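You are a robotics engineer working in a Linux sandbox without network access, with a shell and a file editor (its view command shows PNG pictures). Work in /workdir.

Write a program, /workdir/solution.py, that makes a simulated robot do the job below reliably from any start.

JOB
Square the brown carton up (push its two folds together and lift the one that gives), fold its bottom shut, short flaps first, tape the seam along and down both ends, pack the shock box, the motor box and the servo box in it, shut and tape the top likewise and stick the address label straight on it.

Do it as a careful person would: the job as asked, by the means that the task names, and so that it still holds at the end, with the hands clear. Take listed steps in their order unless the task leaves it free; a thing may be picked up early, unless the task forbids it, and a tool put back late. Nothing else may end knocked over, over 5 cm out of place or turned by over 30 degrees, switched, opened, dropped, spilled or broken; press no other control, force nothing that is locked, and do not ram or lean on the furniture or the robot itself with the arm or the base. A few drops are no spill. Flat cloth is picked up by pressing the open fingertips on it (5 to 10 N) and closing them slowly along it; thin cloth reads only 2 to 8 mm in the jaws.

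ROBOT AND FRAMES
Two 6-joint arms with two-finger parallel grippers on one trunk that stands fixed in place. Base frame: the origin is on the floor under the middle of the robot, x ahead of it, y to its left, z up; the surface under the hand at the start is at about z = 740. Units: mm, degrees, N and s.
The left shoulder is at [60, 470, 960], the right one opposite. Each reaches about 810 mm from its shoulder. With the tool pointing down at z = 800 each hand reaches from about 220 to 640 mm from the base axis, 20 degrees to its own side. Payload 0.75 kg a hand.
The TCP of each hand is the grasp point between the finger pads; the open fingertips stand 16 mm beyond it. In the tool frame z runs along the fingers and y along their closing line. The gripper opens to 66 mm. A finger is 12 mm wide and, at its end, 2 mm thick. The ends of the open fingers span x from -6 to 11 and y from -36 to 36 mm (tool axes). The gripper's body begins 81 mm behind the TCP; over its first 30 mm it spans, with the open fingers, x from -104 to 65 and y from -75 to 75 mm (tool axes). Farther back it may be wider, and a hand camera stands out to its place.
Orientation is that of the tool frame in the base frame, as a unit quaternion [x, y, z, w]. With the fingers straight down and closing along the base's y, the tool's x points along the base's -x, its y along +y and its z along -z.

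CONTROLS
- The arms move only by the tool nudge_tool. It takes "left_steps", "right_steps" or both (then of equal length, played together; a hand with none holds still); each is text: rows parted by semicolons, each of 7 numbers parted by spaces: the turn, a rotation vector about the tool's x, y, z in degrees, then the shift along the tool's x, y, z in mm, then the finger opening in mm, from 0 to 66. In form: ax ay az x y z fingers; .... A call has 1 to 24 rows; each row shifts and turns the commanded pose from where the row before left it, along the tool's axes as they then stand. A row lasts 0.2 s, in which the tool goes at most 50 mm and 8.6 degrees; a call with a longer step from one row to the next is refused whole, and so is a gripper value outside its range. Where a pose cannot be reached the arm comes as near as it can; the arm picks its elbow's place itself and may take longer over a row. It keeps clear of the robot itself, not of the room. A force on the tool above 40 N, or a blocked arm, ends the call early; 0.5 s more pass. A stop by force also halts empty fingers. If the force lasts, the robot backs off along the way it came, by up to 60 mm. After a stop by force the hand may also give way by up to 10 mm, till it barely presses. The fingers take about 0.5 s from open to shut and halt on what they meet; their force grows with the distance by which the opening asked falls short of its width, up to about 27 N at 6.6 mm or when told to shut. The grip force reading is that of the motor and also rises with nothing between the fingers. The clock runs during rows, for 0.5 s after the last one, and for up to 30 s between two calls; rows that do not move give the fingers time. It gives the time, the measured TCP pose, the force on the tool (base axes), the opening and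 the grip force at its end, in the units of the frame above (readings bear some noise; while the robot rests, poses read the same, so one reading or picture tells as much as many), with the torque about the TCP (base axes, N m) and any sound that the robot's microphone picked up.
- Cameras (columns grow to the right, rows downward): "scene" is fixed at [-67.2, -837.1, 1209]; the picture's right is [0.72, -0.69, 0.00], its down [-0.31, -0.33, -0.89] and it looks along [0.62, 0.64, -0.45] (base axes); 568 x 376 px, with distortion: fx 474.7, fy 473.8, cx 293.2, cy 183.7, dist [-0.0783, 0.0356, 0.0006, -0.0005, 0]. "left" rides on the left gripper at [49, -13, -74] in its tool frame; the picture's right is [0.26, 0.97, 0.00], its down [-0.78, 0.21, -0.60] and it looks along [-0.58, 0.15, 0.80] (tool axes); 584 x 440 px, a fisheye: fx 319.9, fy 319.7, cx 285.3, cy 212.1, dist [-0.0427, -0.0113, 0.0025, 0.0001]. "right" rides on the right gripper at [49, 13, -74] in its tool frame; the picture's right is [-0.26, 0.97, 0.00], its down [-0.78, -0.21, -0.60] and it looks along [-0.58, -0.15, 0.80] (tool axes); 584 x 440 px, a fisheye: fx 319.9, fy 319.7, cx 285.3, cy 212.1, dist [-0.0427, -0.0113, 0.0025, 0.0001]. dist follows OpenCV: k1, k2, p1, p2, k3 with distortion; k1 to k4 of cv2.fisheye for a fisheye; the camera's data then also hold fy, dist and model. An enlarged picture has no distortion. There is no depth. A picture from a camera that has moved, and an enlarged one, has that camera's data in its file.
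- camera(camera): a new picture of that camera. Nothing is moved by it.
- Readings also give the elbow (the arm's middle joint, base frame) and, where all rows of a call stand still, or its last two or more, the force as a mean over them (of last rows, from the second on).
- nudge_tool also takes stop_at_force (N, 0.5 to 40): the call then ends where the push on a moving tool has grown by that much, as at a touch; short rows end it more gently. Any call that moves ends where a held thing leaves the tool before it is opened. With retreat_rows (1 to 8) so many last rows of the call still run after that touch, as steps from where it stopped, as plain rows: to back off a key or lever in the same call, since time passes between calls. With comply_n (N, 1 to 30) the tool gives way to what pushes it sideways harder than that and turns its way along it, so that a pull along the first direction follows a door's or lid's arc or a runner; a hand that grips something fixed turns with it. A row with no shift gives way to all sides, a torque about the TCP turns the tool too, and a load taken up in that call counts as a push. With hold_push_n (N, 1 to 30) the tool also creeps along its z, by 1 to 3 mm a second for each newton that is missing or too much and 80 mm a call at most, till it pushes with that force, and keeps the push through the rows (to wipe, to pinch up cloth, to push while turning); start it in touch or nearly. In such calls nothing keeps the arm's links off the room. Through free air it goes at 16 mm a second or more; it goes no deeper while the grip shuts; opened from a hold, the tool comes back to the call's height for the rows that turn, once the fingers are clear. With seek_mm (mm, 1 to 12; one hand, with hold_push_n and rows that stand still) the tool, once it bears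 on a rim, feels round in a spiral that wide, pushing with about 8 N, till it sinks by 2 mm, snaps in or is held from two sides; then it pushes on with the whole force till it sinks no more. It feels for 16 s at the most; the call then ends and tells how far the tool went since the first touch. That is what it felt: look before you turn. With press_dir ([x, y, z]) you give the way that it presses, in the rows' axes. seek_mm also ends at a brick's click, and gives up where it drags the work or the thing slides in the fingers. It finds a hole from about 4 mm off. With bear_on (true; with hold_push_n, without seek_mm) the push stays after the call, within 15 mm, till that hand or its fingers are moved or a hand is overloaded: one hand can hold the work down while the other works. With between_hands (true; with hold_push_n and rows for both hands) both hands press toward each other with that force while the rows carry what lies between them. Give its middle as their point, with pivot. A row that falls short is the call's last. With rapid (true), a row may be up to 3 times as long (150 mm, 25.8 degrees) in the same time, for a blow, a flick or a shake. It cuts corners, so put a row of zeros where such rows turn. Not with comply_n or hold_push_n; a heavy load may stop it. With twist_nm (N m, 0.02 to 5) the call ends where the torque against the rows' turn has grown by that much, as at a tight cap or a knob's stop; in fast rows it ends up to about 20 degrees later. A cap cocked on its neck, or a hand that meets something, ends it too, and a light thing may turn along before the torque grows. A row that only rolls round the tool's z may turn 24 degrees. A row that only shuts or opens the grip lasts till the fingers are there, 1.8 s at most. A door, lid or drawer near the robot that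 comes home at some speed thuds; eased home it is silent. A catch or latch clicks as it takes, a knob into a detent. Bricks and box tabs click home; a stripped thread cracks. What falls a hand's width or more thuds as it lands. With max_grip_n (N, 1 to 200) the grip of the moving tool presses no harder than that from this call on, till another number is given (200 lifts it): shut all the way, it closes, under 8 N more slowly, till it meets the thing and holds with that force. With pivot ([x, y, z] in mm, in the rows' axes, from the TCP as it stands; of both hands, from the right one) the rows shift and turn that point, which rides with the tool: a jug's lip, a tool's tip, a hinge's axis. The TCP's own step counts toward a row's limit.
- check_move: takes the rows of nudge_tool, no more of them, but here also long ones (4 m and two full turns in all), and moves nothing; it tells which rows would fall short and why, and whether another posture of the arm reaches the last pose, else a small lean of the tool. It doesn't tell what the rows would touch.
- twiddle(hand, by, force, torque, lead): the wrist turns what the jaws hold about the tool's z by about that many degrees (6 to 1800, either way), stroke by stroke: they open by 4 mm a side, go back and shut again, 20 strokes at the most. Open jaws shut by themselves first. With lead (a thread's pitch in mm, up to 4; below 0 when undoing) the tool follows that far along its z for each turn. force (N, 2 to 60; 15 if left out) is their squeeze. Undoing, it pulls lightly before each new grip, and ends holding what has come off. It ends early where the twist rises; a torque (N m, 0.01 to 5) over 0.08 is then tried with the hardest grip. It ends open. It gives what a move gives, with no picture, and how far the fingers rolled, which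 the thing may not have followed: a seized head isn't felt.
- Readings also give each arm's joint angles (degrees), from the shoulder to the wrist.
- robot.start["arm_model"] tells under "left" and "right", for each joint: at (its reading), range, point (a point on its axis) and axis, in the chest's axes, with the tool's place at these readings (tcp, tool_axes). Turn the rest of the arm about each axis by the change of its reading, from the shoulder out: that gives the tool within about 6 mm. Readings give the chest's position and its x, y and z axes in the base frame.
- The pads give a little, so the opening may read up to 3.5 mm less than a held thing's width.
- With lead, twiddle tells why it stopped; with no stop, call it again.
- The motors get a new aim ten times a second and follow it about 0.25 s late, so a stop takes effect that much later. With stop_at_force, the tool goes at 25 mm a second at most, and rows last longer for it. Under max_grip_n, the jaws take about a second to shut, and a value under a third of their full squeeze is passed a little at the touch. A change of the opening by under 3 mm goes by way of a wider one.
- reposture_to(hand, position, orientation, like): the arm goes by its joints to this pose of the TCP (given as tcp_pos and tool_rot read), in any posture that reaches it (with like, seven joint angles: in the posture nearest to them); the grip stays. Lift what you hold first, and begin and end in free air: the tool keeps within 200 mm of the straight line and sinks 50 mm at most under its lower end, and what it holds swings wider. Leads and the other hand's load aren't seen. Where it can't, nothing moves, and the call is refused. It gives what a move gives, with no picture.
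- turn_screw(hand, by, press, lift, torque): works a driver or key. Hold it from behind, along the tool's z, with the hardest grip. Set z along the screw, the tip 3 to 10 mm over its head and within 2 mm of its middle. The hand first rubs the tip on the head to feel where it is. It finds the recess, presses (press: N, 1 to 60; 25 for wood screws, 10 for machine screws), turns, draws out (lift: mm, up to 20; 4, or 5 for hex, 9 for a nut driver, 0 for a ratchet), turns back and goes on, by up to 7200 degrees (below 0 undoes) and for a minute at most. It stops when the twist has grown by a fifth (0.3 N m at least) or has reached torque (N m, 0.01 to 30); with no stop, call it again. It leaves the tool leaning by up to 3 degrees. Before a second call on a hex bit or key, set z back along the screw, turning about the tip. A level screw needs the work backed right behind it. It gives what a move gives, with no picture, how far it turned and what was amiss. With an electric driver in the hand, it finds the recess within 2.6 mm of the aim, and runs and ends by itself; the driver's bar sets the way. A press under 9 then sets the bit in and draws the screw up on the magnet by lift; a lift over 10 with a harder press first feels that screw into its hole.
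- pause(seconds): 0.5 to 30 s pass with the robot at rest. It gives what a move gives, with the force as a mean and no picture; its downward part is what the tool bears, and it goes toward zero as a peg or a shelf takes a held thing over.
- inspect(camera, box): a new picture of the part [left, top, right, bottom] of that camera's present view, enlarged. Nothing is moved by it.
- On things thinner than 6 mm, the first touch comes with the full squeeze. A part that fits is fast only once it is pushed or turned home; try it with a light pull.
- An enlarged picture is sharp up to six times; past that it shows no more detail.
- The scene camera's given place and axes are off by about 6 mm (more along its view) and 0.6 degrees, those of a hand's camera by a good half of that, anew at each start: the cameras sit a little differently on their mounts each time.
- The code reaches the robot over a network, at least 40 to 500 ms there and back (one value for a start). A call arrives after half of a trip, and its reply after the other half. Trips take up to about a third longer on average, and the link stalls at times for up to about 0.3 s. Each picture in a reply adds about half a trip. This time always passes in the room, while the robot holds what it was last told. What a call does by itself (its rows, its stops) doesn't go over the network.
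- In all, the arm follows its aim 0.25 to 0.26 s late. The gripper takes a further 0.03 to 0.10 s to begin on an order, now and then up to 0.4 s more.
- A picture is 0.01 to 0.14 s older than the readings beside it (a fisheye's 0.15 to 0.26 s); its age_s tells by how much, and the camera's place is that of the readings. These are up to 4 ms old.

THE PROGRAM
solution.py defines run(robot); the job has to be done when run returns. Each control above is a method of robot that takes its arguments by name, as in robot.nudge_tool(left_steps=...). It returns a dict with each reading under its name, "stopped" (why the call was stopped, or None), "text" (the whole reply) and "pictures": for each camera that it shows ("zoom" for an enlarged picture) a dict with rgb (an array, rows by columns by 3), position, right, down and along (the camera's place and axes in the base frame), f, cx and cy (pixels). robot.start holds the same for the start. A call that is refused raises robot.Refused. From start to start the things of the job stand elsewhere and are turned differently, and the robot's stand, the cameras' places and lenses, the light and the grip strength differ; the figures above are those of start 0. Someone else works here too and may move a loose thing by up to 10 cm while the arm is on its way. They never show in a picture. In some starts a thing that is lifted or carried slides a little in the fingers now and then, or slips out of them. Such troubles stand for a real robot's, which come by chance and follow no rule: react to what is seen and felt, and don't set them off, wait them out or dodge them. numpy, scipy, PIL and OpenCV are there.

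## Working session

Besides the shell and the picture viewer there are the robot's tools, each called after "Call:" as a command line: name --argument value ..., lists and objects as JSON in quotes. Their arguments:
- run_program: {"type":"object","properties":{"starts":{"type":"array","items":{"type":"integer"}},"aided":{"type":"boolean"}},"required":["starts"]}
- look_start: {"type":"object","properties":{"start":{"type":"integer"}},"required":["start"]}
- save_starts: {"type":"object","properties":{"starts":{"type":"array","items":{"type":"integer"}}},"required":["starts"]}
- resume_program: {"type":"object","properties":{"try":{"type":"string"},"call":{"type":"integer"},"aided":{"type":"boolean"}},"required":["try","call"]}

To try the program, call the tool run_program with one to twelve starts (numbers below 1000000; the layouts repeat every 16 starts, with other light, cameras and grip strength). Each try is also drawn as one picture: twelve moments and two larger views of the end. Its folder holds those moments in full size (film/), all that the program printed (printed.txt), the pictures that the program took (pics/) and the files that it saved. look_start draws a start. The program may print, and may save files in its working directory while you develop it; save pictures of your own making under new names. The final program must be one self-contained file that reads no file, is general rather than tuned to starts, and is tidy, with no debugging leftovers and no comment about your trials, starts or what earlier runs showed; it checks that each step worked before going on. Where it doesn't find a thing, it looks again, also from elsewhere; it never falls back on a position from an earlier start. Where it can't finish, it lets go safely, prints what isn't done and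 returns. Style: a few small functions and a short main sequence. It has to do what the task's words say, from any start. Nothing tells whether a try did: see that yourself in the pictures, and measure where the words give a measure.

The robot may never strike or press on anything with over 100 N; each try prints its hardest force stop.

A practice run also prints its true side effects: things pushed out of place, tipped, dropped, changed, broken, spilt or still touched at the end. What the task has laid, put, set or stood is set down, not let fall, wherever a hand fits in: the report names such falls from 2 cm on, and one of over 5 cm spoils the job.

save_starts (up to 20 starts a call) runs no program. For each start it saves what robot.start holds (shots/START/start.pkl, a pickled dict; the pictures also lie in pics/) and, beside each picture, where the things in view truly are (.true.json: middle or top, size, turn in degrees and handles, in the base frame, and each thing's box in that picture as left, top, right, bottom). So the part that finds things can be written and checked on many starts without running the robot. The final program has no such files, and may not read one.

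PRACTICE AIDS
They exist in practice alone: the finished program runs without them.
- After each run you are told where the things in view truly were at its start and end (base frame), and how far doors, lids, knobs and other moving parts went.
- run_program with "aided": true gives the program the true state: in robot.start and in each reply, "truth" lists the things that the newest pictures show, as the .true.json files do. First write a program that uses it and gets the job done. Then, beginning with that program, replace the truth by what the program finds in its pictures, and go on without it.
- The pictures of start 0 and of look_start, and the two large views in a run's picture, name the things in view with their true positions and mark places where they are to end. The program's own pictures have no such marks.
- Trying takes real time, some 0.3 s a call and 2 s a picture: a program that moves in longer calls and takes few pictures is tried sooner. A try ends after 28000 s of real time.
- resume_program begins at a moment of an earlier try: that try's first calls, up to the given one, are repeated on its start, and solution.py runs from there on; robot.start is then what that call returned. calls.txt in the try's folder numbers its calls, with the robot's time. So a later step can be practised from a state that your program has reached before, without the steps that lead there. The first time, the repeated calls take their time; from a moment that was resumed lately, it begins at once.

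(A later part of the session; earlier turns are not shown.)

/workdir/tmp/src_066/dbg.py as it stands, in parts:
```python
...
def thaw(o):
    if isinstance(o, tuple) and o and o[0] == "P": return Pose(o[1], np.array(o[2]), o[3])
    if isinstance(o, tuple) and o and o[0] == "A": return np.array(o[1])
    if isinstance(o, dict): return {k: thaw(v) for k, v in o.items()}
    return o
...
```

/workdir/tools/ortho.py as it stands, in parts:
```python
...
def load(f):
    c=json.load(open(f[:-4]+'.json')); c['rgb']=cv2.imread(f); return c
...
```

```bash
cd /workdir; cat src/vision.py; cat src/dbg.py src/e1.py
```

```text
# ---------------------------------------------------------------- seeing

# Ranges of hue (degrees) and strength in the plane of log(red / green) and log(blue / green).
COLOURS = {"card": (-70, -42, 0.19, 0.68), "amber": (-72, -49, 0.6, 1.6), "taped card": (-72, -42, 0.19, 1.6),
           "red": (-22, 10, 0.55, 3), "purple": (35, 85, 0.25, 3), "blue": (110, 165, 0.3, 3), "green": (-175, -115, 0.27, 3)}
BOXES = {"shock box": ("blue", 120, 42, 24), "motor box": ("green", 76, 42, 42), "servo box": ("purple", 62, 46, 32)}


def morph(mask, operation, size):
    return cv2.morphologyEx(np.uint8(mask), operation, cv2.getStructuringElement(cv2.MORPH_ELLIPSE, (size, size)))


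class View:
    """A hand camera's picture, white-balanced on its greys."""

    def __init__(self, picture, arm):
        self.arm, self.angles = arm, arm.angles
        self.given = Pose(picture["position"], axes(picture["along"], picture["right"]))
        self.focus, self.middle = np.array([picture["f"], picture["fy"]]), np.array([picture["cx"], picture["cy"]])
        self.slants = np.linspace(0, 1.5, 300)
        self.radii = self.slants * np.polyval([*picture["dist"][::-1], 1], self.slants ** 2)
        self.rgb = np.ascontiguousarray(picture["rgb"], np.uint8)
        smooth = cv2.GaussianBlur(np.float32(self.rgb), (0, 0), 0.8)
        tint = np.log((smooth[..., ::2] + 4) / (smooth[..., 1:2] + 4))
        grey = (abs(tint).max(2) < 0.2) & (smooth[..., 1] > 70)
        grey[0, 0] = True
        tint -= np.median(tint[grey], 0)
        self.light = smooth.max(2) / max(np.median(smooth.max(2)[grey]), 70)
        self.hue, self.strength = heading(tint.T).T, np.linalg.norm(tint, axis=2)
        dark = morph((self.light < 0.5) & (self.strength < 0.22), cv2.MORPH_OPEN, 7)
        self.rim = np.pad(np.zeros_like(dark[4:-4, 4:-4]), 4, constant_values=1) > 0
        self.hands = (morph(dark, cv2.MORPH_DILATE, 9) > 0) | self.rim
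        self.place()

    def place(self):
        self.pose = self.arm.correction(self.angles) @ self.given @ self.arm.mount

    @functools.cache
    def mask(self, colour):
        white = (self.light > 1.22) & (self.strength < 0.3)
        if colour == "white":
            return morph(morph(white & (self.strength < 0.15), cv2.MORPH_CLOSE, 15), cv2.MORPH_OPEN, 9)
        low, high, weak, strong = COLOURS[colour]
        mask = (low < self.hue) & (self.hue < high) & (weak < self.strength) & (self.strength < strong)
        mask = morph(mask & (self.light > 0.12), cv2.MORPH_OPEN, 5 if "card" in colour else 3)
        if colour in ("blue", "green", "purple"):
            mask |= morph(mask, cv2.MORPH_DILATE, 41) & white & ((self.strength < 0.12) | (abs(self.hue + 55) > 40))
        return morph(mask, cv2.MORPH_CLOSE, 9 if "card" in colour else 5)

    def hidden(self, colour):
        """Where an outline may be cut off. The label lies on something as dark as the hands."""
        return self.rim if colour == "white" else self.hands

    def rays(self, pixels):
        """The directions, in the camera's axes, in which pixels look."""
        off = (np.reshape(pixels, (-1, 2)) - self.middle) / self.focus
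        radius = np.linalg.norm(off, axis=1, keepdims=True) + 1e-9
        slant = np.interp(radius, self.radii, self.slants)
        return np.column_stack([off / radius * np.sin(slant), np.cos(slant)])

    def pixels(self, points):
        ahead = self.pose.inverse().at(points)
        aside = np.linalg.norm(ahead[..., :2], axis=-1, keepdims=True) + 1e-9
        radius = np.interp(np.arctan2(aside, ahead[..., 2:]), self.slants, self.radii)
        return ahead[..., :2] / aside * radius * self.focus + self.middle

    def sample(self, image, points):
        """The values of image where it shows a grid of points."""
        return cv2.remap(np.float32(image), np.float32(self.pixels(points)), None, cv2.INTER_LINEAR)

    def misses(self, rays, solids):
        """By how many pixels each ray passes outside the convex solids."""
        least = np.ones(len(rays))
        for solid in solids:
            corners = (solid - self.pose.p) @ self.pose.R
            sides = np.cross(corners[:, None], corners).reshape(-1, 3)
            sides = sides[((sides @ corners.T).max(1) < 1e-3) & sides.any(1)]
            if len(sides):
                least = np.minimum(least, (rays @ sides.T / np.linalg.norm(sides, axis=1)).max(1))
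        return self.focus[0] * least + 0.5

    def outline(self, colour, solids, slack, most=250):
        """Rays along the uncovered edges of the patches of that colour which lie about the solids."""
        found = [np.zeros((0, 3))]
        for patch in cv2.findContours(self.mask(colour), cv2.RETR_EXTERNAL, cv2.CHAIN_APPROX_NONE)[0]:
            rays = self.rays(patch)
            off = self.misses(rays, solids)
            if cv2.contourArea(patch) > 80 and off.min() < 1:
                found.append(rays[(off < slack) & ~self.hidden(colour)[patch[:, 0, 1], patch[:, 0, 0]]])
        rays = np.vstack(found)
        return rays[::1 + len(rays) // most]

    def filled(self, colour, solids):
        """For points within the solids that are in plain view, whether they show that colour."""
        points = np.vstack([0.85 * solid + 0.15 * solid.mean(0) for solid in solids])[None]
        shown = self.sample(morph(self.mask(colour), cv2.MORPH_DILATE, 7), points)[0] > 0.5
        return shown[shown | (self.sample(~self.hidden(colour), points)[0] > 0.5)]


def soften(errors, scale):
    """Makes least squares care ever less for errors beyond scale."""
    return np.sign(errors) * np.sqrt(np.log1p((errors / scale) ** 2))


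def search(views, colour, z, length, width, near=None):
    """The x, y and yaw at which a rectangle of that colour shows best at height z."""
    grid = np.stack(np.meshgrid(np.arange(120, 780, 4.0), np.arange(-850, 520, 4.0), [z]), -1)[:, :, 0]
    shown = sum(view.sample(view.mask(colour), grid) for view in views)
    seen = sum(view.sample(view.mask(colour) | ~view.hidden(colour), grid) for view in views)
    votes = (2 * shown - seen) / (seen + 0.5)
    half = int(np.hypot(length, width) / 8) + 5
    dy, dx = 4 * np.mgrid[-half:half + 1, -half:half + 1]
    found = []
    for yaw in range(-90, 90, 6):
        out = np.maximum(abs(dx * cos(yaw) + dy * sin(yaw)) - length / 2, abs(dy * cos(yaw) - dx * sin(yaw)) - width / 2)
        score = cv2.filter2D(votes, -1, np.float32(1.6 * (out < 0) - 0.6 * (out < 16)), borderType=cv2.BORDER_CONSTANT)
        if near is not None:
            score *= np.linalg.norm(grid[..., :2] - near[:2], axis=2) < 150
        found.append((score.max(), *grid.reshape(-1, 3)[score.argmax(), :2], yaw))
    return np.array(max(found)[1:])


def fit(views, model, guess, spread, slack=30):
    """Fits the numbers of model, which gives solids by colour, to the outlines in views.

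    Returns the numbers and, from 0 to 1, how well the model then agrees with the views."""
    guess, spread = np.array(guess, float), np.array(spread, float)

    def errors(steps):
        solids = model(guess + steps * spread)
        return np.concatenate([view.misses(rays, solids[colour]) for view, colour, rays in sights])

    steps = np.zeros(len(guess))
    for scale in (slack * 0.4, 4, 1.5):
        shown = model(guess + steps * spread).items()
        sights = [(view, colour, view.outline(colour, solids, slack)) for view in views for colour, solids in shown]
        steps = least_squares(lambda s: np.r_[soften(errors(s), scale), s], steps, max_nfev=12).x
        slack = min(slack, 30)
    numbers, left = guess + steps * spread, abs(errors(steps))
    filled = np.concatenate([view.filled(*shape) for view in views for shape in model(numbers).items()])
    return numbers, (left < 3).sum() / (len(left) + 20) * filled.sum() / (len(filled) + 0.1)


def best(fits):
    return max(fits, key=lambda found: found[1])


def matches(views):
    """For each spot that shows in two views: their numbers and the two rays."""
    finder, spots, pairs = cv2.SIFT_create(1500, contrastThreshold=0.03), [], []
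    for i, view in enumerate(views):
        grey = cv2.resize(cv2.cvtColor(view.rgb, cv2.COLOR_RGB2GRAY), None, fx=2, fy=2, interpolation=cv2.INTER_CUBIC)
        points, marks = finder.detectAndCompute(grey, cv2.resize(np.uint8(~view.hands), None, fx=2, fy=2))
        if len(points) < 20:
            continue
        rays = view.rays((cv2.KeyPoint_convert(points) - 0.75) / 2)
        for j, other_rays, other_marks in spots:
            same = [a for a, b in cv2.BFMatcher().knnMatch(marks, other_marks, k=2) if a.distance < 0.7 * b.distance]
            if len(same) >= 15:
                pairs += [(i, j, rays[m.queryIdx], other_rays[m.trainIdx]) for m in same[::1 + len(same) // 60]]
        spots.append((i, rays, marks))
    if len(pairs) < 100:
        raise Failed("too little shows to calibrate the arms")
    return map(np.array, zip(*pairs))


def calibrate(arms, views, flat):
    """Finds the joint offsets and camera mounts with which the views agree and the flat carton lies on the table."""
    first, second, first_rays, second_rays = matches(views)
    edges = [view.outline("card", flat_carton(flat)["card"], 30, 120) for view in views]
    spread = np.array([1, 0.6, 0.6, 2, 2, 3] + [0.35] * 3 + [3.5] * 3)

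    def errors(steps):
        for arm, numbers in zip(arms, steps[3:].reshape(2, -1) * spread):
            arm.offsets, arm.mount = numbers[:6], Pose(numbers[9:], turn(numbers[6:9]))
        for view in views:
            view.place()
        R, p = np.array([view.pose.R for view in views]), np.array([view.pose.p for view in views])
        a, b = np.einsum("nij,nj->ni", R[first], first_rays), np.einsum("nij,nj->ni", R[second], second_rays)
        across = np.cross(p[second] - p[first], [a, b])
        apart = views[0].focus[0] * (across[0] * b).sum(1) / np.sqrt((across ** 2).sum((0, 2)) + 1)
        solids = flat_carton(flat + steps[:3] * 30)["card"]
        return np.concatenate([apart] + [view.misses(rays, solids) / 2 for view, rays in zip(views, edges)])

    steps = np.zeros(27)
    for scale in (15, 4, 1):
        steps = least_squares(lambda s: np.r_[soften(errors(s), scale), s], steps, max_nfev=10).x
    return np.median(abs(errors(steps)))


# ---------------------------------------------------------------- the shapes of the things

def block(x, y, z):
    return np.array([(a, b, c) for a in x for b in y for c in z], float)


def drum(x, y, radius, z):
    return np.array([(x + radius * cos(a), y + radius * sin(a), c) for a in range(0, 360, 24) for c in z])


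# The height of the carton's upper creases after none, one and two quarter turns.
STANCES = UPSIDE_DOWN, ON_ITS_SIDE, UPRIGHT = 171, 156, 101
# The tape gun, from the middle of its handle: x toward its head, z up as it lies on the table.
ROLLER = np.array([234.5, -32.5, 0])
HANDLE = block((-64, 64), (-9, 9), (-14, 14))
GUN_SIDE = {"red": [HANDLE, drum(123, 26.7, 36.2, (25.5,))]}
GUN_FRONT = {"red": [HANDLE], "amber": [drum(123, 26.7, 50.5, (-24, 24)), block((150, 235), (-10,), (-24, 24)),
                                        drum(*ROLLER[:2], 12, (-24, 24))]}


def tape_gun(pose, parts=GUN_SIDE):
    return {colour: [pose.at(solid) for solid in solids] for colour, solids in parts.items()}


def flat_carton(numbers):
    sheets = [block((-126, 126), (-178, 28), (12.3,)), block((-122.5, 122.5), (28, 176), (10,)),
              block((-50, 50), (-181, 181), (10,)), block((-126, 126), (-28, 178), (3.5,))]
    return {"card": [placed(*numbers).at(sheet) for sheet in sheets]}


def standing_carton(numbers, height):
    """Numbers: x, y, yaw, skew, and how far the left, near, right and far upper flaps are folded in."""
    place, skew = placed(*numbers[:3]), np.eye(3) + np.outer(Y, X) * sin(numbers[3])
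    solids = [block((-108, 108), (-89, 89) if height == ON_ITS_SIDE else (-78, 78), (0, height))]
    for k, angle in enumerate(numbers[4:]):
        out, half, z = (76, 103, 3.5) if k % 2 else (106, 72, 0)
        flap = Pose(R=turn(Z, 90 * k)) @ Pose((out, 0, height + z), turn(Y, -angle))
        solids.append(flap.at(block((0,), (-half, half), (0, 74))))
    return {"taped card": [place.at(solid @ skew) for solid in solids]}


def hanging_label(hand, numbers):
    """Numbers: how far the label's held end lies ahead of and beside hand, its yaw, and the droop of its free thirds."""
    x, y, yaw, *droops = numbers
    joint, solids = hand @ placed(x, y, yaw, 0), []
    for droop in (0, *droops):
        solids.append((joint @ Pose(R=turn(Y, droop))).at(block((0, 38), (-38, 38), (0,))))
        joint = joint @ Pose(turn(Y, droop) @ X * 38)
    return {"white": solids}


def find_seam(view, carton):
    """How far to the side the dark line between the long flaps lies, and how much darker than the card it is."""
    lines = block(range(-16, 17), range(-8, 9), (0,))
    points = np.array([[(x, aside + slope * (x + 60) / 190, 6) for x in range(-95, 91, 6)] for aside, slope, _ in lines])
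    a, b, c = (view.sample(view.light, carton.at(points + Y * step)) for step in (-3, 0, 3))
    return best(zip(lines[:, 0], np.clip(1 - b / (np.minimum(a, c) + 0.001), -0.15, 0.15).mean(1)))


def find_flat(views, near=None):
    return fit(views, flat_carton, search(views, "card", TABLE + 10, 250, 360, near), (30, 30, 15))


def find_gun(views, near=None):
    x, y, yaw = search(views, "red", TABLE + 38, 120, 24, near)
    return best(fit(views, lambda n: tape_gun(placed(*n, TABLE + 29)), (x, y, yaw + more), (20, 20, 15)) for more in (0, 180))


def find_label(views, near=None, height=75):
    sheet = block((-57, 57), (-38, 38), (height,))
    guess = search(views, "white", TABLE + height, 114, 76, near)
    return fit(views, lambda n: {"white": [placed(*n).at(sheet)]}, guess, (15, 15, 10), 12)


def find_box(name, views, near=None):
    colour, length, width, height = BOXES[name]
    solid = block((1 - length / 2, length / 2 - 1), (1 - width / 2, width / 2 - 1), (4, height + 2))
    x, y, yaw = search(views, colour, TABLE + height * 0.8, length, width, near)
    return best(fit(views, lambda n: {colour: [placed(*n).at(solid)]}, (x, y, yaw + more), (20, 20, 40)) for more in (0, 60, -60))


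FINDERS = {"flat carton": find_flat, "tape gun": find_gun, "address label": find_label,
           **{name: functools.partial(find_box, name) for name in BOXES}}




# ---- development aids (not part of the final program)
import copy, pickle, sys, time, traceback
np.set_printoptions(precision=1, suppress=True, linewidth=200)
def freeze(o):
    if isinstance(o, Pose): return ("P", o.p.tolist(), np.asarray(o.R).tolist(), None if o.gap is None else float(o.gap))
    if isinstance(o, np.ndarray): return ("A", o.tolist())
    if isinstance(o, dict): return {k: freeze(v) for k, v in o.items()}
    if isinstance(o, (np.floating, np.integer)): return float(o)
    return o
def thaw(o):
    if isinstance(o, tuple) and o and o[0] == "P": return Pose(o[1], np.array(o[2]), o[3])
    if isinstance(o, tuple) and o and o[0] == "A": return np.array(o[1])
    if isinstance(o, dict): return {k: thaw(v) for k, v in o.items()}
    return o
def state(g):
    return freeze({"g": {k: len(v) if k == "free" else v for k, v in vars(g).items() if k not in ("robot", "arms", "left", "right", "reply", "views")}, **{a.name: vars(a) for a in g.arms}})
def where(skip=2):
    fr = sys._getframe(skip); out = []
    while fr and fr.f_code.co_name != "main":
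        if fr.f_code.co_name not in ("move", "grip", "attempt", "<lambda>", "<genexpr>", "wait", "see", "best", "f", "fit"): out.append(f"{fr.f_code.co_name}:{fr.f_lineno}")
        fr = fr.f_back
    return out or ["main:0"]
class Spy:
    zoomed = (); cams = {}
    def __init__(s, robot): s.r = robot; s.start = robot.start; s.Refused = robot.Refused; s.n = 0; s.log = []; s.rig = None
    def __getattr__(s, k):
        def f(**kw):
            if k == "reposture_to" and "STATE" in globals() and not s.rig: return
            s.n += 1; g = s.rig; w = where()
            if "DRY" in globals(): s.r.where, s.r.rig = w, g
            r = getattr(s.r, k)(**kw)
            keep = {a: b for a, b in r.items() if a not in ("pictures", "text", "arm_model") and (a != "truth" or r.get("pictures"))}
            keep["extra"] = [l for l in r["text"].split("\n") if "stopped" in l or "reach" in l or "heard" in l]
            s.log.append((s.n, k, {a: "steps" in a or b for a, b in kw.items()}, keep, g and state(g), w))
            if g and k == "nudge_tool" and "DRY" not in globals() and (r["stopped"] or not w[0].startswith("travel") and any(x.split(":")[0] in s.zoomed for x in w[:1])):
                cam = s.cams.get(w[0].split(":")[0])
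                if cam: s.camera(camera=cam)
                else: zoom(g)
            return r
        return f
def zoom(g, P=None, half=190):
    if P is None: P = g.carton.p if g.carton else np.array([450, -260, 800])
    c = SCENE[0] = SCENE[0] or g.robot.start.get("pictures", {}).get("scene") or g.robot.camera(camera="scene")["pictures"]["scene"]
    q = np.array([c["right"], c["down"], c["along"]]) @ (P - np.array(c["position"]))
    u, v, k = c["cx"] + c["f"] * q[0] / q[2], c["cy"] + c["f"] * q[1] / q[2], c["f"] * half / q[2]; H, W = c["rgb"].shape[:2]
    g.robot.inspect(camera="scene", box=[int(b) for b in [max(0, u - 1.4 * k), max(0, v - k), min(W, u + 1.4 * k), min(H, v + k)]])
SCENE = [None]; NOTES = []; SPY = []
def noting(fn, name):
    def f(*a, **k):
        out = fn(*a, **k); NOTES.append((SPY[0].n, name, where(), copy.deepcopy(out))); return out
    return f
def run(robot):
    global fit, calibrate
    if "DRY" not in globals(): fit, calibrate = noting(fit, "fit"), noting(calibrate, "cal")
    spy = Spy(robot); SPY[:] = [spy]; g = Bench(spy); spy.rig = g
    if "STATE" in globals():
        spy.n += STATE[0]; st = thaw(STATE[1]); vars(g).update(st["g"])
        for a in g.arms: vars(a).update(st[a.name])
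        g.read(g.reply); g.free = g.arms[-st["g"].get("free", 2 - g.left.push.any()):]
    Failed.__init__ = lambda e, *a: (NOTES.append((spy.n, "FAIL", where(), a)), Exception.__init__(e, *a))[1]
    try: main(g)
    except Failed as e: print("FAILED", e)
    except Exception: print("FAILED", traceback.format_exc())
    finally:
        if "DRY" not in globals(): zoom(g); pickle.dump((spy.log, NOTES), open("log.pkl", "wb")); print(" " * 2700)
def main(g):
    g.robot.zoomed=ZOOMED
    for name,*step in STEPS[FIRST:LAST]:
        if not g.attempt(*step): g.let_go(g.left); raise Failed(name)
```

```bash
cd /workdir; cat tools/dry.py tools/mk.py tools/ed.py tools/amb2.py tools/fails.sh
```

```text
"""dry.py starts... [v]: kinematic dry run of solution.py with the true places in place of vision."""
import sys,os,pickle,json,io,contextlib,re
sys.path[:0]=['.','src']; sys.dont_write_bytecode=True
import numpy as np, lib0
from lib0 import *
import solution as S
GUN={0:(402,-645,1),1:(405,-630,0),2:(443,-558,3),3:(488,-603,2),4:(378,-568,0),5:(483,-568,-1),6:(435,-467,-4),7:(448,-562,-3),9:(438,-445,-1),10:(437,-571,-3),11:(436,-556,6),13:(455,-580,0),15:(503,-643,1),8:(460,-525,0),12:(460,-620,0),14:(470,-600,0)}
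LIM=np.array([[-175,175],[-104,70],[12,170],[-165,165],[-105,126],[-175,175]])
TRUTH=pickle.load(open('tmp/truth.pkl','rb')) if os.path.exists('tmp/truth.pkl') else {}
GOALS={L:[],R_:[]}; row=S.Arm.row
S.Arm.row=lambda a,p,f:(GOALS[a.name].append(p),row(a,p,f))[1]
class Mock:
    class Refused(Exception): pass
    def __init__(s,n):
        s.start=pickle.load(open(f'shots/{n}/start.pkl','rb')); s.T={}
        for c in ['scene','right','left']:
            for t in json.load(open(f'shots/{n}/pics/000_{c}.true.json'))['things']: s.T[t['name']]=t
        s.T.update(TRUTH.get(n,{})); s.w={}; s.t=0; s.n=0
        s.P={h:(np.array(s.start[h+'_tcp_pos']),Rot.from_quat(s.start[h+'_tool_rot']).as_matrix()) for h in SH}
        s.q={h:np.delete(s.start[h+'_joint angles'],2) for h in SH}; s.g={L:66,R_:66}; s.A=dict(s.P)
    def reply(s):
        r=dict(s.start); r['text']='heard: rip, rip'; r['stopped']=None
        for h in SH:
            r[h+'_tcp_pos']=list(s.P[h][0]); r[h+'_tool_rot']=list(Rot.from_matrix(s.P[h][1]).as_quat()); r[h+'_joint angles']=list(np.insert(s.q[h],2,0)); r[h+'_grip_width']=s.g[h]
        return r
    def nudge_tool(s,left_steps=None,right_steps=None,**o):
        s.n+=1; w=s.w.setdefault((' '.join(x[:11]+x[x.index(':'):] if len(x)>15 else x for x in s.where[:3]),s.rig.carton and int(s.rig.carton.p[2])),{}); g=s.rig
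        rows={h:[[float(x) for x in r.split()] for r in t.split(';')] for h,t in ((L,left_steps),(R_,right_steps)) if t}
        N=len(next(iter(rows.values()))); s.t+=N*.2+.8
        for k in range(N):
            for h in rows:
                r=rows[h][k]; p,R=s.P[h]; p,R=s.P[h]=(p+R@r[3:6],R@Rot.from_rotvec(r[:3],degrees=True).as_matrix()); s.g[h]=r[6]
                if np.linalg.norm(r[:3])>8.6 or np.linalg.norm(r[3:6])>50: w[h,'LONGROW']=1
                qs=[ik(h,p,R,f) for f in (1,-1)]; G=GOALS[h].pop(0)
                if qs[0] is None: w[h,'STRETCH']=round(reach(h,p,R)); continue
                q=min(qs,key=lambda q:abs(q-s.q[h]).max())
                if abs(q-s.q[h]).max()>35: w[h,'JUMP']=np.round(q).astype(int)
                s.q[h]=q
                if (q<LIM[:,0]+2).any() or (q>LIM[:,1]-2).any(): w[h,'LIMIT']=np.round(q).astype(int)
                p,R=s.A[h]=(G.at(-S.Arm.TIP),G.R)
                if k%2 and k<N-1: continue
                o_=L if h==R_ else R_; near=np.linalg.norm(s.P[L][0]-s.P[R_][0])<260
                if near: other=cKDTree(np.vstack(list(hand_points(o_,*s.A[o_],s.g[o_]).values())))
                for part,P in hand_points(h,p,R,r[6]).items():
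                    ds={}
                    for n,pl in g.places.items():
                        if n=='tape gun':
                            if part!='finger' or 'gun' not in s.where[0]:
                                if not any('take_gun' in x or 'roll_gun' in x or 'tape_lid' in x or 'put_gun' in x for x in s.where): ds['gun']=min(box_dist(P,pl.at(c)+Z*29,pl.R,z) for c,z in (((0,0,0),(120,22,34)),((123,26,0),(100,100,50)),((123,26,0),(30,30,58)),((205,-15,0),(85,60,52))))
                        elif n=='address label': ds['feeder']=box_dist(P,pl.at((26,0,37)),pl.R,(120,118,75))
                        elif n in S.BOXES and not(part=='finger' and re.search('box|pack',s.where[0])): ds[n[:5]]=box_dist(P,pl.at(Z*(6+S.BOXES[n][3]/2)),pl.R,S.BOXES[n][1:])
                    if g.carton and not s.where[0].startswith('roll_quarter'):
                        C=g.carton; H=C.p[2]-740; free=s.where[0].startswith('travel')
                        if free or part!='finger': ds['carton']=box_dist(P,C.p-Z*H/2,C.R,(214,155,H))+(0 if free else 6)
                        if free:
                            for k2,a in enumerate(g.flaps):
                                F=C@S.Pose(R=turn(Z,90*k2))@S.Pose(X*(76 if k2%2 else 106),turn(Y,-a)); ds['carton']=min(ds['carton'],box_dist(P,F.at(Z*38),F.R,(4,206 if k2%2 else 144,76)))
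                    ds['platform']=box_dist(P,[-35,0,790],np.eye(3),[400,1300,90])
                    if part not in('forearm','wrist'): ds['body']=box_dist(P,SH[h]-[0,0,40],np.eye(3),[150,150,230])
                    if part!='finger': ds['table']=P[:,2].min()-740
                    ds['leaflet']=(650+(P[:,2]-740)*.25-P[:,0]).min()
                    if near: ds['hand']=other.query(P)[0].min()-5
                    for nm,d in ds.items():
                        if d<8: w[h,part,nm]=min(round(d),w.get((h,part,nm),99))
        return s.reply()
    def __getattr__(s,k):
        def f(**kw): s.t+=kw.get('seconds',0)+.3; s.n+=1; return s.reply()
        return f
from scipy.spatial import cKDTree
def dry(n):
    [v.clear() for v in GOALS.values()]; m=Mock(n); S.DRY=True; T=m.T
    def finder(name,x,y,yaw,d=(0,0,0)):
        def f(views,near=None):
            g=m.rig
            if name=='flat carton' and name in g.places:
                fr=sys._getframe(2); return ([*fr.f_locals['goal'].p[:2],-3] if fr.f_locals.get('_') else [*g.places[name].p[:2],g.places[name].yaw]),1
            if name in g.places: return [*g.places[name].p[:2],g.places[name].yaw],1
            return [*S.placed(x,y,yaw).at(d)[:2],yaw],1
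        S.FINDERS[name]=f
    t=T.get('brown carton') or {8:dict(centre=(512,-172),yaw=-85),14:dict(centre=(458,-222),yaw=-84)}[n]; finder('flat carton',*t['centre'][:2],t['yaw']+90,(0,-75,0)); finder('tape gun',*GUN[n],(-93.5,-17.6,0))
    t=T['label feeder']; finder('address label',*t['centre'][:2],t['yaw']+90,(-26,0,0))
    for b in S.BOXES: finder(b,*T[b]['centre'][:2],T[b]['yaw'])
    S.find_label=lambda v,p,h:(np.array([*p[:2],116]),1); S.find_flat=S.FINDERS['flat carton']; S.View=lambda *a:None; S.calibrate=lambda *a:0; S.require=lambda *a:None
    S.fit=lambda v,mo,guess,sp,sl=0:(np.array((float(os.environ.get('GAM',10)),0,0) if len(guess)==3 else guess,float),1)
    S.Bench.amber=lambda g,sp:-abs(S.STANCES.index(round(g.carton.p[2]-740))-sys._getframe(1).f_locals.get('k',0))
    S.View=lambda *a:type('V',(),dict(sample=lambda *a:np.ones(9),mask=lambda *a:0))()
    for k,v in getattr(S,'DRYFIX',{}).items(): setattr(S,k,v)
    ch=S.Bench.__dict__.get('ch') or S.Bench.choose; S.Bench.ch=ch
    def choose(g,arm,paths,*a):
        p=ch(g,arm,paths,*a); e=g.merit(arm,p)
        if e<3 and not re.search('merit|genexpr',sys._getframe(2).f_code.co_name) and sys._getframe(1).f_code.co_name!='at_box': m.w.setdefault((' '.join(S.where(1)[1:3]),0),{})[arm.name,'merit']=round(e)
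        return p
    S.Bench.choose=choose
    with contextlib.redirect_stdout(io.StringIO()) as o: S.run(m)
    return n,m.rig.work.p[1],round(m.t),m.n,o.getvalue().strip(),{k:w for k,w in m.w.items() if w}
if __name__=='__main__':
    import multiprocessing as mp
    ns=[int(a) for a in sys.argv[1:] if a.isdigit()] or range(16); allw={}
    for n,wy,t,c,o,w in mp.Pool(2).map(dry,ns):
        print(f'{n}:W{wy:.0f},{t}s,{c}',o[-120:].replace('\n',' '),end=' ')
        for k,v in w.items():
            for kk,vv in v.items(): allw.setdefault(k,{}).setdefault(kk,[]).append((n,vv))
    print()
    for k,v in allw.items():
        if re.search(os.environ.get('ONLY','.'),k[0]):
            print(*k,'|',*[kk[0][0].upper()+'/'+'/'.join(kk[1:])+'='+(' '.join(f'{n}:{x}' for n,x in vv) if len(vv)<4 and np.ndim(vv[0][1])==0 else f'{min(x for n,x in vv) if np.ndim(vv[0][1])==0 else vv[0][1]}@'+(','.join(str(n) for n,x in vv) if len(vv)<len(ns) else 'all')).replace('  ',' ').replace('  ',' ')+';' for kk,vv in v.items()])
"""mk.py first:last [zoomed,names] [run:start:call] [e2.py] : builds solution.py from the parts. TRIES env limits attempts."""
import sys,pickle,glob,os
A=sys.argv[1:]; a,b=A[0].split(':')
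src=''.join(open(f'src/{p}.py').read() for p in('core','vision','job','dbg'))+open('src/'+next((x for x in A if x.endswith('.py')),'e1.py')).read()
src+=f"\nFIRST,LAST,ZOOMED={a or 0},{b or 99},{tuple(next((x for x in A[1:] if ':' not in x and '.' not in x),'').split(','))}\n"
if 'TRIES' in os.environ: src=src.replace('for self.tried in range(4)','for self.tried in range(%s)'%os.environ['TRIES'])
for x in A[1:]:
    if x.count(':')==2:
        r,s,call=map(int,x.split(':')); d=f'runs/{r:03}_start{s}'; log=pickle.load(open(d+'/log.pkl','rb'))[0]
        st=[e for e in log if e[0]<=call][-1][4]; st['g']=([e for e in log if e[0]>call] or log[-1:])[0][4]['g']
        src+='\nSTATE='+repr((call,st))+'\n'
open('solution.py','w').write(src)
def edit(f,*pairs):
    s=open(f).read()
    for a,b in zip(pairs[::2],pairs[1::2]):
        if isinstance(a,tuple):
            i=s.index(a[0]); j=s.index(a[1],i) if a[1] else len(s); s=s[:i]+b+s[j:]
        else:
            assert s.count(a)==1,(s.count(a),a); s=s.replace(a,b)
    open(f,'w').write(s)
import sys,glob; sys.path.insert(0,'tools')
from data import *
for r in sys.argv[1:]:
  for d in sorted(glob.glob(f'runs/{int(r):03}_*')):
    if not os.path.exists(d+'/log.pkl'): continue
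    log,notes=pickle.load(open(d+'/log.pkl','rb')); S=shots(d); seen=set()
    for c,k,w,(o) in notes:
        if k!='fit' or not w[0].startswith('locate') or not('check_tape' in ' '.join(w) or 'tape_seam' in (w+[''])[1]): continue
        ss=[s for s in S if 0<=c-s[0]<2 and s[1] in('left','right')]; H=thaw(ss[0][5]['g'])['carton'].p[2]
        if (H,) in seen and 'ALL' not in os.environ or len(ss)<2: continue
        seen.add((H,)); C=placed(*o[0][:3],H); line=f'{d[-4:]} {c} H{H-740:.0f}'
        for s in ss:
            v=view(s); E=C@Pose(R=turn(Z,180*(s[1]=='left')))@Pose(-104*X)
            f=lambda P:np.log(np.median(v.sample(v.rgb,E.at(P)[None])[0],0)+4)
            line+=f' | {s[1][0]} '+' '.join(f'{abs(f(block((-4,),(-8,0,8),(z-2,z,z+2)))-f(block((-4,),(-55,-45,45,55),(z-2,z,z+2)))).max()*100:.0f}' for z in range(-8,-70,-8))
            line+=f' top '+' '.join(f'{abs(f(block(range(x,x+30,5),(-10,-6,6,10),(6,)))-f(block(range(x,x+30,5),(-55,-45,45,55),(6,)))).max()*100:.0f}' for x in (10,40,70))
        print(line)
for d in runs/$(printf %03d $1)_*; do s=${d##*start}; [ -f $d/log.pkl ] && { echo -n "$s: "; ONLY='FAIL|x$' python3 tools/v.py $1:$s t 0 9999 | grep -E '^[0-9]+ (FAIL|x .*(stopped|reach|thud))' | sed 's/require:19 //; s/FAIL //' | cut -c1-${2:-150} | tr '\n' ';'; echo; }; done
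```

```bash
cd /workdir; cp -r src tmp/src_072; ALL=1 python3 tools/amb2.py 65 66 71 2>&1 | cut -c1-170
```

```text
1600 186 H171 | l 66 61 56 55 57 54 13 1 top 68 66 59 | r 18 17 16 13 13 10 6 2 top 14 36 60
1600 530 H101 | l 1 1 1 3 5 54 49 42 top 65 66 63 | r 19 22 21 21 19 23 25 21 top 60 63 52
1600 541 H101 | l 4 1 0 2 12 53 50 38 top 63 66 66 | r 32 29 30 29 33 30 32 31 top 65 58 37
1600 552 H101 | l 4 2 1 2 14 56 50 37 top 66 68 67 | r 30 27 28 28 30 32 32 28 top 64 58 38
1600 563 H101 | l 1 1 0 2 15 56 46 35 top 66 68 67 | r 32 29 28 30 30 34 30 30 top 65 58 38
1601 185 H171 | l 70 65 63 63 60 60 20 3 top 67 69 67 | r 31 29 31 31 35 29 3 2 top 70 63 43
1601 612 H101 | l 62 49 2 2 4 49 55 44 top 66 69 65 | r 28 27 25 31 29 33 31 31 top 68 59 37
1601 623 H101 | l 62 48 3 1 5 46 54 45 top 67 68 68 | r 33 30 30 30 32 36 35 34 top 70 58 35
1601 634 H101 | l 61 45 3 1 3 48 52 41 top 66 67 67 | r 32 29 28 30 32 31 38 34 top 69 57 34
1601 645 H101 | l 61 47 2 1 8 50 53 43 top 67 68 67 | r 33 31 29 32 31 35 35 39 top 69 58 34
1605 214 H171 | l 85 84 77 77 80 76 19 2 top 68 65 59 | r 21 20 17 14 15 13 6 2 top 16 47 69
1605 493 H101 | l 83 81 80 74 28 53 62 57 top 66 67 64 | r 25 22 23 26 22 26 25 27 top 69 70 58
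1608 239 H171 | l 79 71 67 63 57 60 34 3 top 63 66 63 | r 35 32 35 34 38 33 7 2 top 62 67 63
1608 532 H101 | l 61 56 52 49 45 42 39 35 top 61 63 63 | r 41 38 35 35 36 36 35 33 top 65 58 36
1612 233 H171 | l 83 79 56 7 1 1 1 1 top 68 71 66 | r 18 18 17 16 18 26 4 2 top 32 54 62
1614 187 H171 | l 79 77 77 76 77 65 7 2 top 63 66 61 | r 15 16 14 13 13 11 5 2 top 37 53 55
1614 579 H101 | l 1 1 1 3 20 71 63 54 top 65 66 65 | r 24 22 24 27 26 29 26 24 top 56 49 25
1614 590 H101 | l 1 1 0 2 25 68 59 46 top 66 66 67 | r 32 30 30 30 31 32 34 33 top 54 40 15
1614 601 H101 | l 1 1 1 2 24 65 58 44 top 64 68 65 | r 29 30 29 32 34 32 33 35 top 55 39 15
1614 612 H101 | l 1 0 0 1 25 69 61 50 top 65 67 65 | r 30 30 30 32 30 33 33 34 top 54 39 15
1602 174 H171 | l 76 75 72 65 67 55 5 2 top 63 65 60 | r 16 15 15 17 14 14 4 1 top 40 56 59
1602 435 H101 | l 63 63 58 53 51 48 41 35 top 65 66 67 | r 36 34 30 31 33 33 32 33 top 63 55 35
1603 267 H171 | l 5 75 82 78 77 56 3 1 top 61 64 58 | r 36 32 18 16 19 17 6 1 top 25 43 48
1606 173 H171 | l 76 74 69 66 65 51 6 1 top 62 66 64 | r 32 32 33 33 37 18 2 1 top 72 67 51
1606 430 H101 | l 60 58 54 46 44 41 37 34 top 62 66 65 | r 31 32 30 32 33 35 32 35 top 74 67 45
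1609 235 H171 | l 78 76 72 72 70 64 14 1 top 60 62 62 | r 39 37 36 36 40 43 15 1 top 45 44 29
1609 522 H101 | l 65 63 59 53 47 44 44 34 top 59 62 62 | r 38 38 32 34 33 31 33 32 top 45 39 20
1610 216 H171 | l 72 70 68 66 64 52 3 1 top 66 68 63 | r 14 15 15 15 12 12 5 2 top 65 72 70
1610 480 H101 | l 54 50 47 45 41 39 37 32 top 67 66 65 | r 33 33 36 37 39 41 43 42 top 13 11 21
1611 176 H171 | l 2 15 70 67 63 60 40 5 top 68 67 62 | r 42 43 42 31 15 8 4 6 top 25 58 77
1611 244 H171 | l 74 69 66 61 64 61 38 3 top 69 68 63 | r 43 43 44 43 34 12 5 4 top 25 59 79
1611 472 H101 | l 55 53 51 47 44 42 41 36 top 66 68 65 | r 38 34 37 37 37 35 37 37 top 81 78 62
1613 175 H171 | l 7 60 71 67 64 54 5 1 top 62 66 64 | r 15 13 14 13 18 22 12 2 top 40 57 63
1613 242 H171 | l 74 68 64 63 64 52 7 0 top 64 66 63 | r 14 13 13 14 15 18 12 3 top 37 55 61
1613 497 H101 | l 60 57 54 48 46 42 39 30 top 63 67 66 | r 31 31 27 30 34 34 33 32 top 69 64 48
3201 174 H171 | l 70 68 65 63 63 55 10 2 top 66 68 65 | r 36 36 36 38 41 37 4 2 top 54 44 25
3201 601 H101 | l 50 52 51 46 41 39 35 32 top 66 66 63 | r 2 2 3 6 7 7 5 4 top 13 10 24
3205 177 H171 | l 78 78 79 74 13 1 1 1 top 61 64 59 | r 32 28 16 18 16 13 4 1 top 22 43 52
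3205 470 H101 | l 80 77 78 70 20 2 3 24 top 62 65 65 | r 4 3 1 1 5 54 58 51 top 65 57 34
3207 221 H171 | l 71 68 65 63 68 55 7 1 top 66 68 65 | r 39 37 35 34 32 35 24 3 top 59 53 36
3207 480 H101 | l 58 55 51 45 21 42 45 41 top 64 67 68 | r 34 34 31 32 33 33 37 38 top 60 50 29
3208 174 H171 | l 77 68 66 64 63 59 15 1 top 66 70 67 | r 37 36 38 36 38 42 17 3 top 75 68 48
3208 465 H101 | l 64 62 59 49 49 44 39 36 top 66 67 68 | r 2 1 1 1 7 50 61 48 top 76 66 42
3209 214 H171 | l 78 72 71 69 71 63 7 1 top 62 65 64 | r 42 41 43 44 46 43 8 1 top 55 51 34
3212 176 H171 | l 75 76 52 3 0 1 0 1 top 62 65 62 | r 16 13 14 13 14 10 6 0 top 32 49 54
3212 244 H171 | l 76 75 58 2 0 0 0 2 top 63 66 60 | r 16 15 14 16 20 15 4 1 top 36 51 54
3212 313 H171 | l 73 74 71 73 64 12 0 1 top 64 67 60 | r 13 13 14 15 17 13 3 1 top 33 49 53
3213 175 H171 | l 79 79 81 28 3 0 2 1 top 64 66 63 | r 13 14 12 14 14 17 14 2 top 32 51 55
3213 415 H101 | l 67 61 62 53 8 0 4 37 top 65 65 65 | r 1 2 3 2 12 56 49 42 top 64 58 39
3215 178 H171 | l 78 78 75 76 76 74 16 2 top 64 66 61 | r 30 27 23 23 24 11 1 1 top 39 49 49
3215 518 H101 | l 79 78 76 55 32 68 65 54 top 67 66 66 | r 41 20 2 1 19 56 52 42 top 58 49 30
```

```bash
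cd /workdir; cat tools/data.py; cat > tools/sl.py <<'E'
import sys,glob; sys.path.insert(0,'tools')
from data import *
for r in sys.argv[1:]:
  for d in sorted(glob.glob(f'runs/{int(r):03}_*')):
    if not os.path.exists(d+'/log.pkl'): continue
    log,notes=pickle.load(open(d+'/log.pkl','rb'))
    out=[]
    for c,k,w,o in notes:
        if k=='fit' and any(x.startswith('slide_into') for x in w): out.append(str(np.round(o[0]).astype(int)))
    st=[e for e in log if e[5] and any(x.startswith('slide_into') for x in e[5])]
    if not st: continue
    g=thaw(st[0][4]['g'])['places']['tape gun']
    print(d[-4:],int(d.split('start')[1])%16,'gun',np.round(g.p[:2]),' '.join(out))
E
python3 tools/sl.py 65 66 71
```

```text
import sys,json,pickle,glob,os,cv2,numpy as np
exec(''.join(open(f'src/{p}.py').read() for p in ('core','vision','job') if os.path.exists(f'src/{p}.py')))
np.set_printoptions(precision=1,suppress=True,linewidth=220)
def shots(d):
    """(call, camera, picture, truth so far, last readings, arm states) for each picture of a run"""
    log=pickle.load(open(d+'/log.pkl','rb')); log=log[0] if isinstance(log,tuple) else log; T={}; out=[]; rd=None
    fs=[f for f in sorted(glob.glob(d+'/pics/*.png'),key=lambda f:int(os.path.basename(f).split('_')[0])) if '/000_' not in f]
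    es=[e for e in log if e[1] in('camera','inspect')]; fs=fs[-len(es):]; k=0
    for e in log:
        if 'left_tcp_pos' in e[3]: rd=e[3]
        if e[1] in('camera','inspect'):
            T={**T,**{t['name'].replace('brown carton ',''):dict(t,call=e[0]) for t in e[3].get('truth',[])}}
            c=json.load(open(fs[k][:-4]+'.json')); c['rgb']=cv2.imread(fs[k])[...,::-1]; c['file']=fs[k]; k+=1
            out.append((e[0],e[2]['camera'] if e[1]=='camera' else 'zoom',c,T,rd,e[4],e[5:] and e[5]))
    return out
def draw(im,v,solids,col=(0,255,0)):
    for s in solids:
        c=v.pose.inverse().at(s); n=len(c); sides=np.cross(c[:,None],c).reshape(-1,3)
        for k in np.where(((sides@c.T).max(1)<1e-3)&sides.any(1))[0]:
            cv2.polylines(im,[np.int32(np.clip(v.pixels(np.linspace(s[k//n],s[k%n],12)),-999,999)*8)],False,col,1,cv2.LINE_AA,3)
def sheet(ims,cols=4,scale=.7,f='tmp/m.jpg'):
    ims=[cv2.resize(i,(int(584*scale),int(440*scale)),interpolation=cv2.INTER_AREA) for i in ims]; ims+=[ims[0]*0]*(-len(ims)%cols)
    cv2.imwrite(f,np.vstack([np.hstack(ims[i:i+cols]) for i in range(0,len(ims),cols)]),[1,90])
def bgr(c,label=''):
    im=np.ascontiguousarray(c['rgb'][...,::-1]); cv2.putText(im,str(label),(4,430),0,.7,(0,255,255),2); return im

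ARMS={'left':Arm('left',-1),'right':Arm('right',1)}
def mkview(s):
    a=ARMS[s[1]]; a.angles=np.delete(s[4][s[1]+'_joint angles'],2); v=View(s[2],a); v.shot=s; return v
def cal(d):
    """calibrate ARMS from a survey run (cached)"""
    f='tmp/cal_'+os.path.basename(d)+'.pkl'
    S=shots(d); Ls=[mkview(s) for s in S if s[1]=='left']; Rs=[mkview(s) for s in S if s[1]=='right']
    if not os.path.exists(f):
        for a in ARMS.values(): a.offsets=np.zeros(6); a.mount=Pose()
        [v.place() for v in Ls+Rs]
        V=[Rs[i] for i in (8,1,2,7,6,5,3)]+[Ls[i] for i in (1,4,7,2,8,10,9)]
        print('cal',calibrate(list(ARMS.values()),V,find_flat(V[:7])[0]))
        pickle.dump([(a.offsets,a.mount.p,a.mount.R) for a in ARMS.values()],open(f,'wb'))
    for a,(o,p,R) in zip(ARMS.values(),pickle.load(open(f,'rb'))): a.offsets,a.mount=o,Pose(p,R)
    [v.place() for v in Ls+Rs]; return Ls,Rs,S[-1][3]
def show(v,model,label=''):
    im=bgr(v.shot[2],label)
    for (c,s),col in zip(model.items(),((255,0,255),(255,255,0))):
        cv2.drawContours(im,cv2.findContours(v.mask(c),cv2.RETR_EXTERNAL,cv2.CHAIN_APPROX_NONE)[0],-1,col,1); draw(im,v,s)
    return im

exec(open('src/dbg.py').read().split('def state')[0])
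def rd(a):
    """run dir from '54', '54:2' or 's2' (the newest run of that start)"""
    ds=sorted(glob.glob('runs/*'))
    if not a: return ds[-1]
    if a[0]=='s': return [d for d in ds if d.endswith('_start'+a[1:])][-1]
    n,_,s=a.partition(':'); return [d for d in ds if int(d[5:8])==int(n) and (not s or d.endswith('start'+s))][0]
def view(s):
    a=Arm(s[1],1 if s[1]=='right' else -1); vars(a).update(thaw(s[5][s[1]])); v=View(s[2],a); v.shot=s; return v
def wh(w,n=2): return ' '.join(x.split(':')[0][:12]+':'+x.split(':')[1] for x in w[:n])
1600 0 gun [ 317. -663.] [ 460 -366   -1] [ 456 -330   -3]
1601 1 gun [ 311. -647.] [ 369 -316    0] [ 456 -280   -3]
1604 4 gun [ 297. -587.] [ 363 -226    5] [ 454 -241   26] [ 461 -246   28] [ 462 -245   28] [ 461 -246   28] [ 461 -246   28] [ 461 -247   28] [ 462 -246   28] [ 461 -247   28] [ 462 -247   28] [ 462 -247   28] [ 462 -247   28] [ 463 -247   28] [ 463 -247   28] [ 462 -248   28] [ 462 -248   28]
1605 5 gun [ 402. -582.] [ 433 -261   -5] [ 453 -250   -4] [ 448 -228   -3] [ 457 -252   -3]
1608 8 gun [ 354. -541.] [ 517 -247    5] [ 464 -192    3]
1612 12 gun [ 373. -622.] [ 440 -300   18] [ 452 -282    4]
1614 14 gun [ 398. -604.] [ 470 -298    6] [ 454 -267    0]
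1615 15 gun [ 413. -664.] [ 496 -398    5] [ 458 -327   -2]
1602 2 gun [ 369. -570.] [ 394 -241    6] [ 454 -247   -3]
1603 3 gun [ 396. -628.] [ 453 -293   17] [ 418 -297   -3] [ 453 -296   -3]
1604 4 gun [ 297. -587.] [ 363 -226    5] [ 451 -246   -6]
1606 6 gun [ 346. -476.] [ 494 -189   -7] [ 456 -178   -4]
1609 9 gun [ 349. -461.] [ 400 -197    1] [ 455 -177   -3]
1610 10 gun [ 344. -584.] [ 416 -306  -10] [ 456 -242   -4]
1611 11 gun [ 350. -583.] [ 468 -304  -12] [ 454 -263   -8]
1613 13 gun [ 370. -599.] [ 450 -296  -13] [ 457 -232   -6]
1615 15 gun [ 413. -664.] [ 495 -398    5] [ 457 -327   -2]
3200 0 gun [ 317. -661.] [ 460 -365   -1] [ 457 -334   -3]
3201 1 gun [ 310. -648.] [ 368 -317    0] [ 455 -279   -3]
3205 5 gun [ 401. -584.] [ 432 -262   -5] [ 456 -250   -4]
3207 7 gun [ 354. -579.] [ 512 -329   44] [ 471 -306   46] [ 469 -303   45] [ 329 -373   72] [ 449 -297   18] [ 416 -302   -6] [ 453 -296   -4]
3208 8 gun [ 352. -542.] [ 515 -248    5] [ 460 -189    2]
3209 9 gun [ 350. -460.] [ 400 -197    1] [ 456 -175   -2]
3212 12 gun [ 372. -623.] [ 440 -302   18] [ 456 -278   -2]
3213 13 gun [ 372. -598.] [ 450 -296  -13] [ 458 -232   -5]
3214 14 gun [ 398. -604.] [ 470 -300    6] [ 457 -278    1]
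3215 15 gun [ 412. -663.] [ 495 -397    5] [ 458 -328   -2]
```

```bash
cd /workdir; cat tools/v.py | head -60; python3 tools/v.py 71:3207 t 30 75 | cut -c1-190
```

```text
"""v.py run [t lo hi]|[z lo hi cols scale]|[c lo hi]|[m lo hi]: notes, zooms, camera pictures with fits, moves"""
import sys; sys.path.insert(0,'tools')
from data import *
A=sys.argv[1:]; d=rd(A[0] if A else ''); mode=A[1] if len(A)>1 else 't'; lo,hi=(int(A[2]),int(A[3])) if len(A)>3 else (0,9999)
log,notes=pickle.load(open(d+'/log.pkl','rb')); ONLY=os.environ.get('ONLY','.'); import re
def truth(call):
    T={}
    for e in log:
        if e[0]<=call: T.update({t['name'].replace('brown carton ',''):dict(t,call=e[0]) for t in e[3].get('truth',[])})
    return T
if 't' in mode:
    print(d,open(d+'/printed.txt').read().strip()[-900:]); ev=[]
    for c,k,w,o in notes:
        if k=='fit':
            if any(c2==c and k2=='fit' and w2==w and o2[1]>o[1] for c2,k2,w2,o2 in notes) and 'survey' not in ''.join(w): continue
            if 'survey' in ''.join(w) and o[1]<.3: continue
            s=f'{o[0]} q{o[1]:.2f}'
            if w[0].startswith('locate'):
                t=truth(c).get('inside')
                if t: s+=f" true {np.round(t['top'][:2])} {t['yaw']%180:.0f} @{t['call']}"
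        else: s=str(o)[:200]
        ev.append((c,k,wh(w),s))
    for e in log:
        if e[3]['extra']: ev.append((e[0],'x',wh(e[5]),' '.join(e[3]['extra'])[:200]))
    for e in sorted(ev,key=lambda e:e[0]):
        if lo<=e[0]<=hi and re.search(ONLY,e[2]+e[1]): print(re.sub(' +',' ',' '.join(map(str,e))))
if 'm' in mode:
    for e in log:
        if lo<=e[0]<=hi and e[1] in('nudge_tool','pause') and e[4] and re.search(ONLY,' '.join(e[5])):
            s=f"{e[0]} {e[3]['clock']:.0f}s {wh(e[5],1) if not e[5][0].startswith(('roll','travel')) else wh(e[5])}"
            for h in('left','right'):
                if h+'_steps' in e[2]:
                    a=Arm(h,1 if h=='right' else -1); vars(a).update(thaw(e[4][h])); a.read(e[3])
                    s+=f" {h[0].upper()}{np.round(a.goal.p).astype(int)} e{a.pose.p-a.goal.p} a{np.linalg.norm(rotvec(a.goal.R.T@a.pose.R)):.0f} g{a.pose.gap:.1f} f{np.round(a.force).astype(int)}"
            if e[1]!='pause': print(re.sub(' +',' ',s))
if 'z' in mode or 'c' in mode:
    S=[s for s in shots(d) if lo<=s[0]<=hi and ('z' if s[1]=='zoom' else 'c') in mode and s[1]!='scene' and re.search(ONLY,' '.join(s[6]))]; ims=[]
    for s in S:
        lab=f"{s[0]} {wh([x for x in s[6] if not x.startswith('zoom')],1)}"
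        if s[1]=='zoom' or 'r' in mode: ims.append(bgr(s[2],lab)); continue
        v=view(s); ns=[n for n in notes if n[1]=='fit' and 0<=n[0]-s[0]<2]; m={}
        if ns:
            c,_,w,(n,q)=max(ns,key=lambda n:n[3][1]); f=w[0].split(':')[0]; g=thaw(s[5]['g']); lab+=f' {q:.2f}'
            if f=='locate': m=standing_carton(n,g['carton'].p[2]-TABLE)
            if f=='find_flat': m=flat_carton(n)
            if f=='find_gun': m=tape_gun(placed(*n,TABLE+29))
            if f=='find_label': m={'white':[placed(*n).at(block((-57,57),(-38,38),(75,)))]}
            if f=='find_box':
                nm=min(BOXES.keys()&g['places'].keys(),key=lambda k:np.linalg.norm(g['places'][k].p[:2]-n[:2])); c_,a_,b_,h_=BOXES[nm]; m={c_:[placed(*n).at(block((1-a_/2,a_/2-1),(1-b_/2,b_/2-1),(4,h_+2)))]}
            if f=='take_gun': m=tape_gun(thaw(s[5]['right'])['pose']@gun_grip(*n).inverse(),GUN_SIDE if s[1]=='right' else GUN_FRONT)
        ims.append(show(v,m,lab))
    cols=int(A[4]) if len(A)>4 else 4 if len(ims)>6 else 3 if len(ims)>4 else 2
    sheet(ims,cols,float(A[5]) if len(A)>5 else min(1,2.6/cols)); print(len(ims),'pictures')
runs/071_start3207 Trouble: the flat carton does not slide
34 fit find_flat:552 survey:655 [ 531.7 -313.1 48.6] q0.33
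34 cal survey:655 0.30186446692856095
34 fit find_flat:552 survey:657 [ 511.7 -329.6 43.9] q0.95
34 fit find_gun:557 survey:657 [ 354. -578.9 -3.3] q0.89
34 fit find_gun:557 survey:657 [ 353.2 -578.7 176.7] q0.36
34 fit find_label:563 survey:657 [591.6 -37.2 2.3] q0.53
34 fit find_box:570 survey:657 [332.8 164.3 76.8] q0.57
34 fit find_box:570 survey:657 [332.8 164.3 76.7] q0.57
34 fit find_box:570 survey:657 [332.8 164.3 76.8] q0.57
34 fit find_box:570 survey:657 [ 425.9 206.8 -104.6] q0.55
34 fit find_box:570 survey:657 [ 425.9 206.8 -104.6] q0.55
34 fit find_box:570 survey:657 [ 425.9 206.8 -104.6] q0.55
34 fit find_box:570 survey:657 [399.2 92.7 76.2] q0.65
34 fit find_box:570 survey:657 [399.2 92.7 76.3] q0.65
34 fit find_box:570 survey:657 [399.2 92.7 76.2] q0.65
39 fit find_flat:552 find:673 [ 511.8 -329.3 43.7] q0.87
47 fit find_flat:552 find:673 [ 470.6 -305.9 46.3] q0.88
55 fit find_flat:552 find:673 [ 469.2 -302.6 45.3] q0.86
63 fit find_flat:552 find:673 [ 328.7 -372.5 72.3] q0.89
72 fit find_flat:552 find:673 [ 449.2 -297. 17.9] q0.90
```

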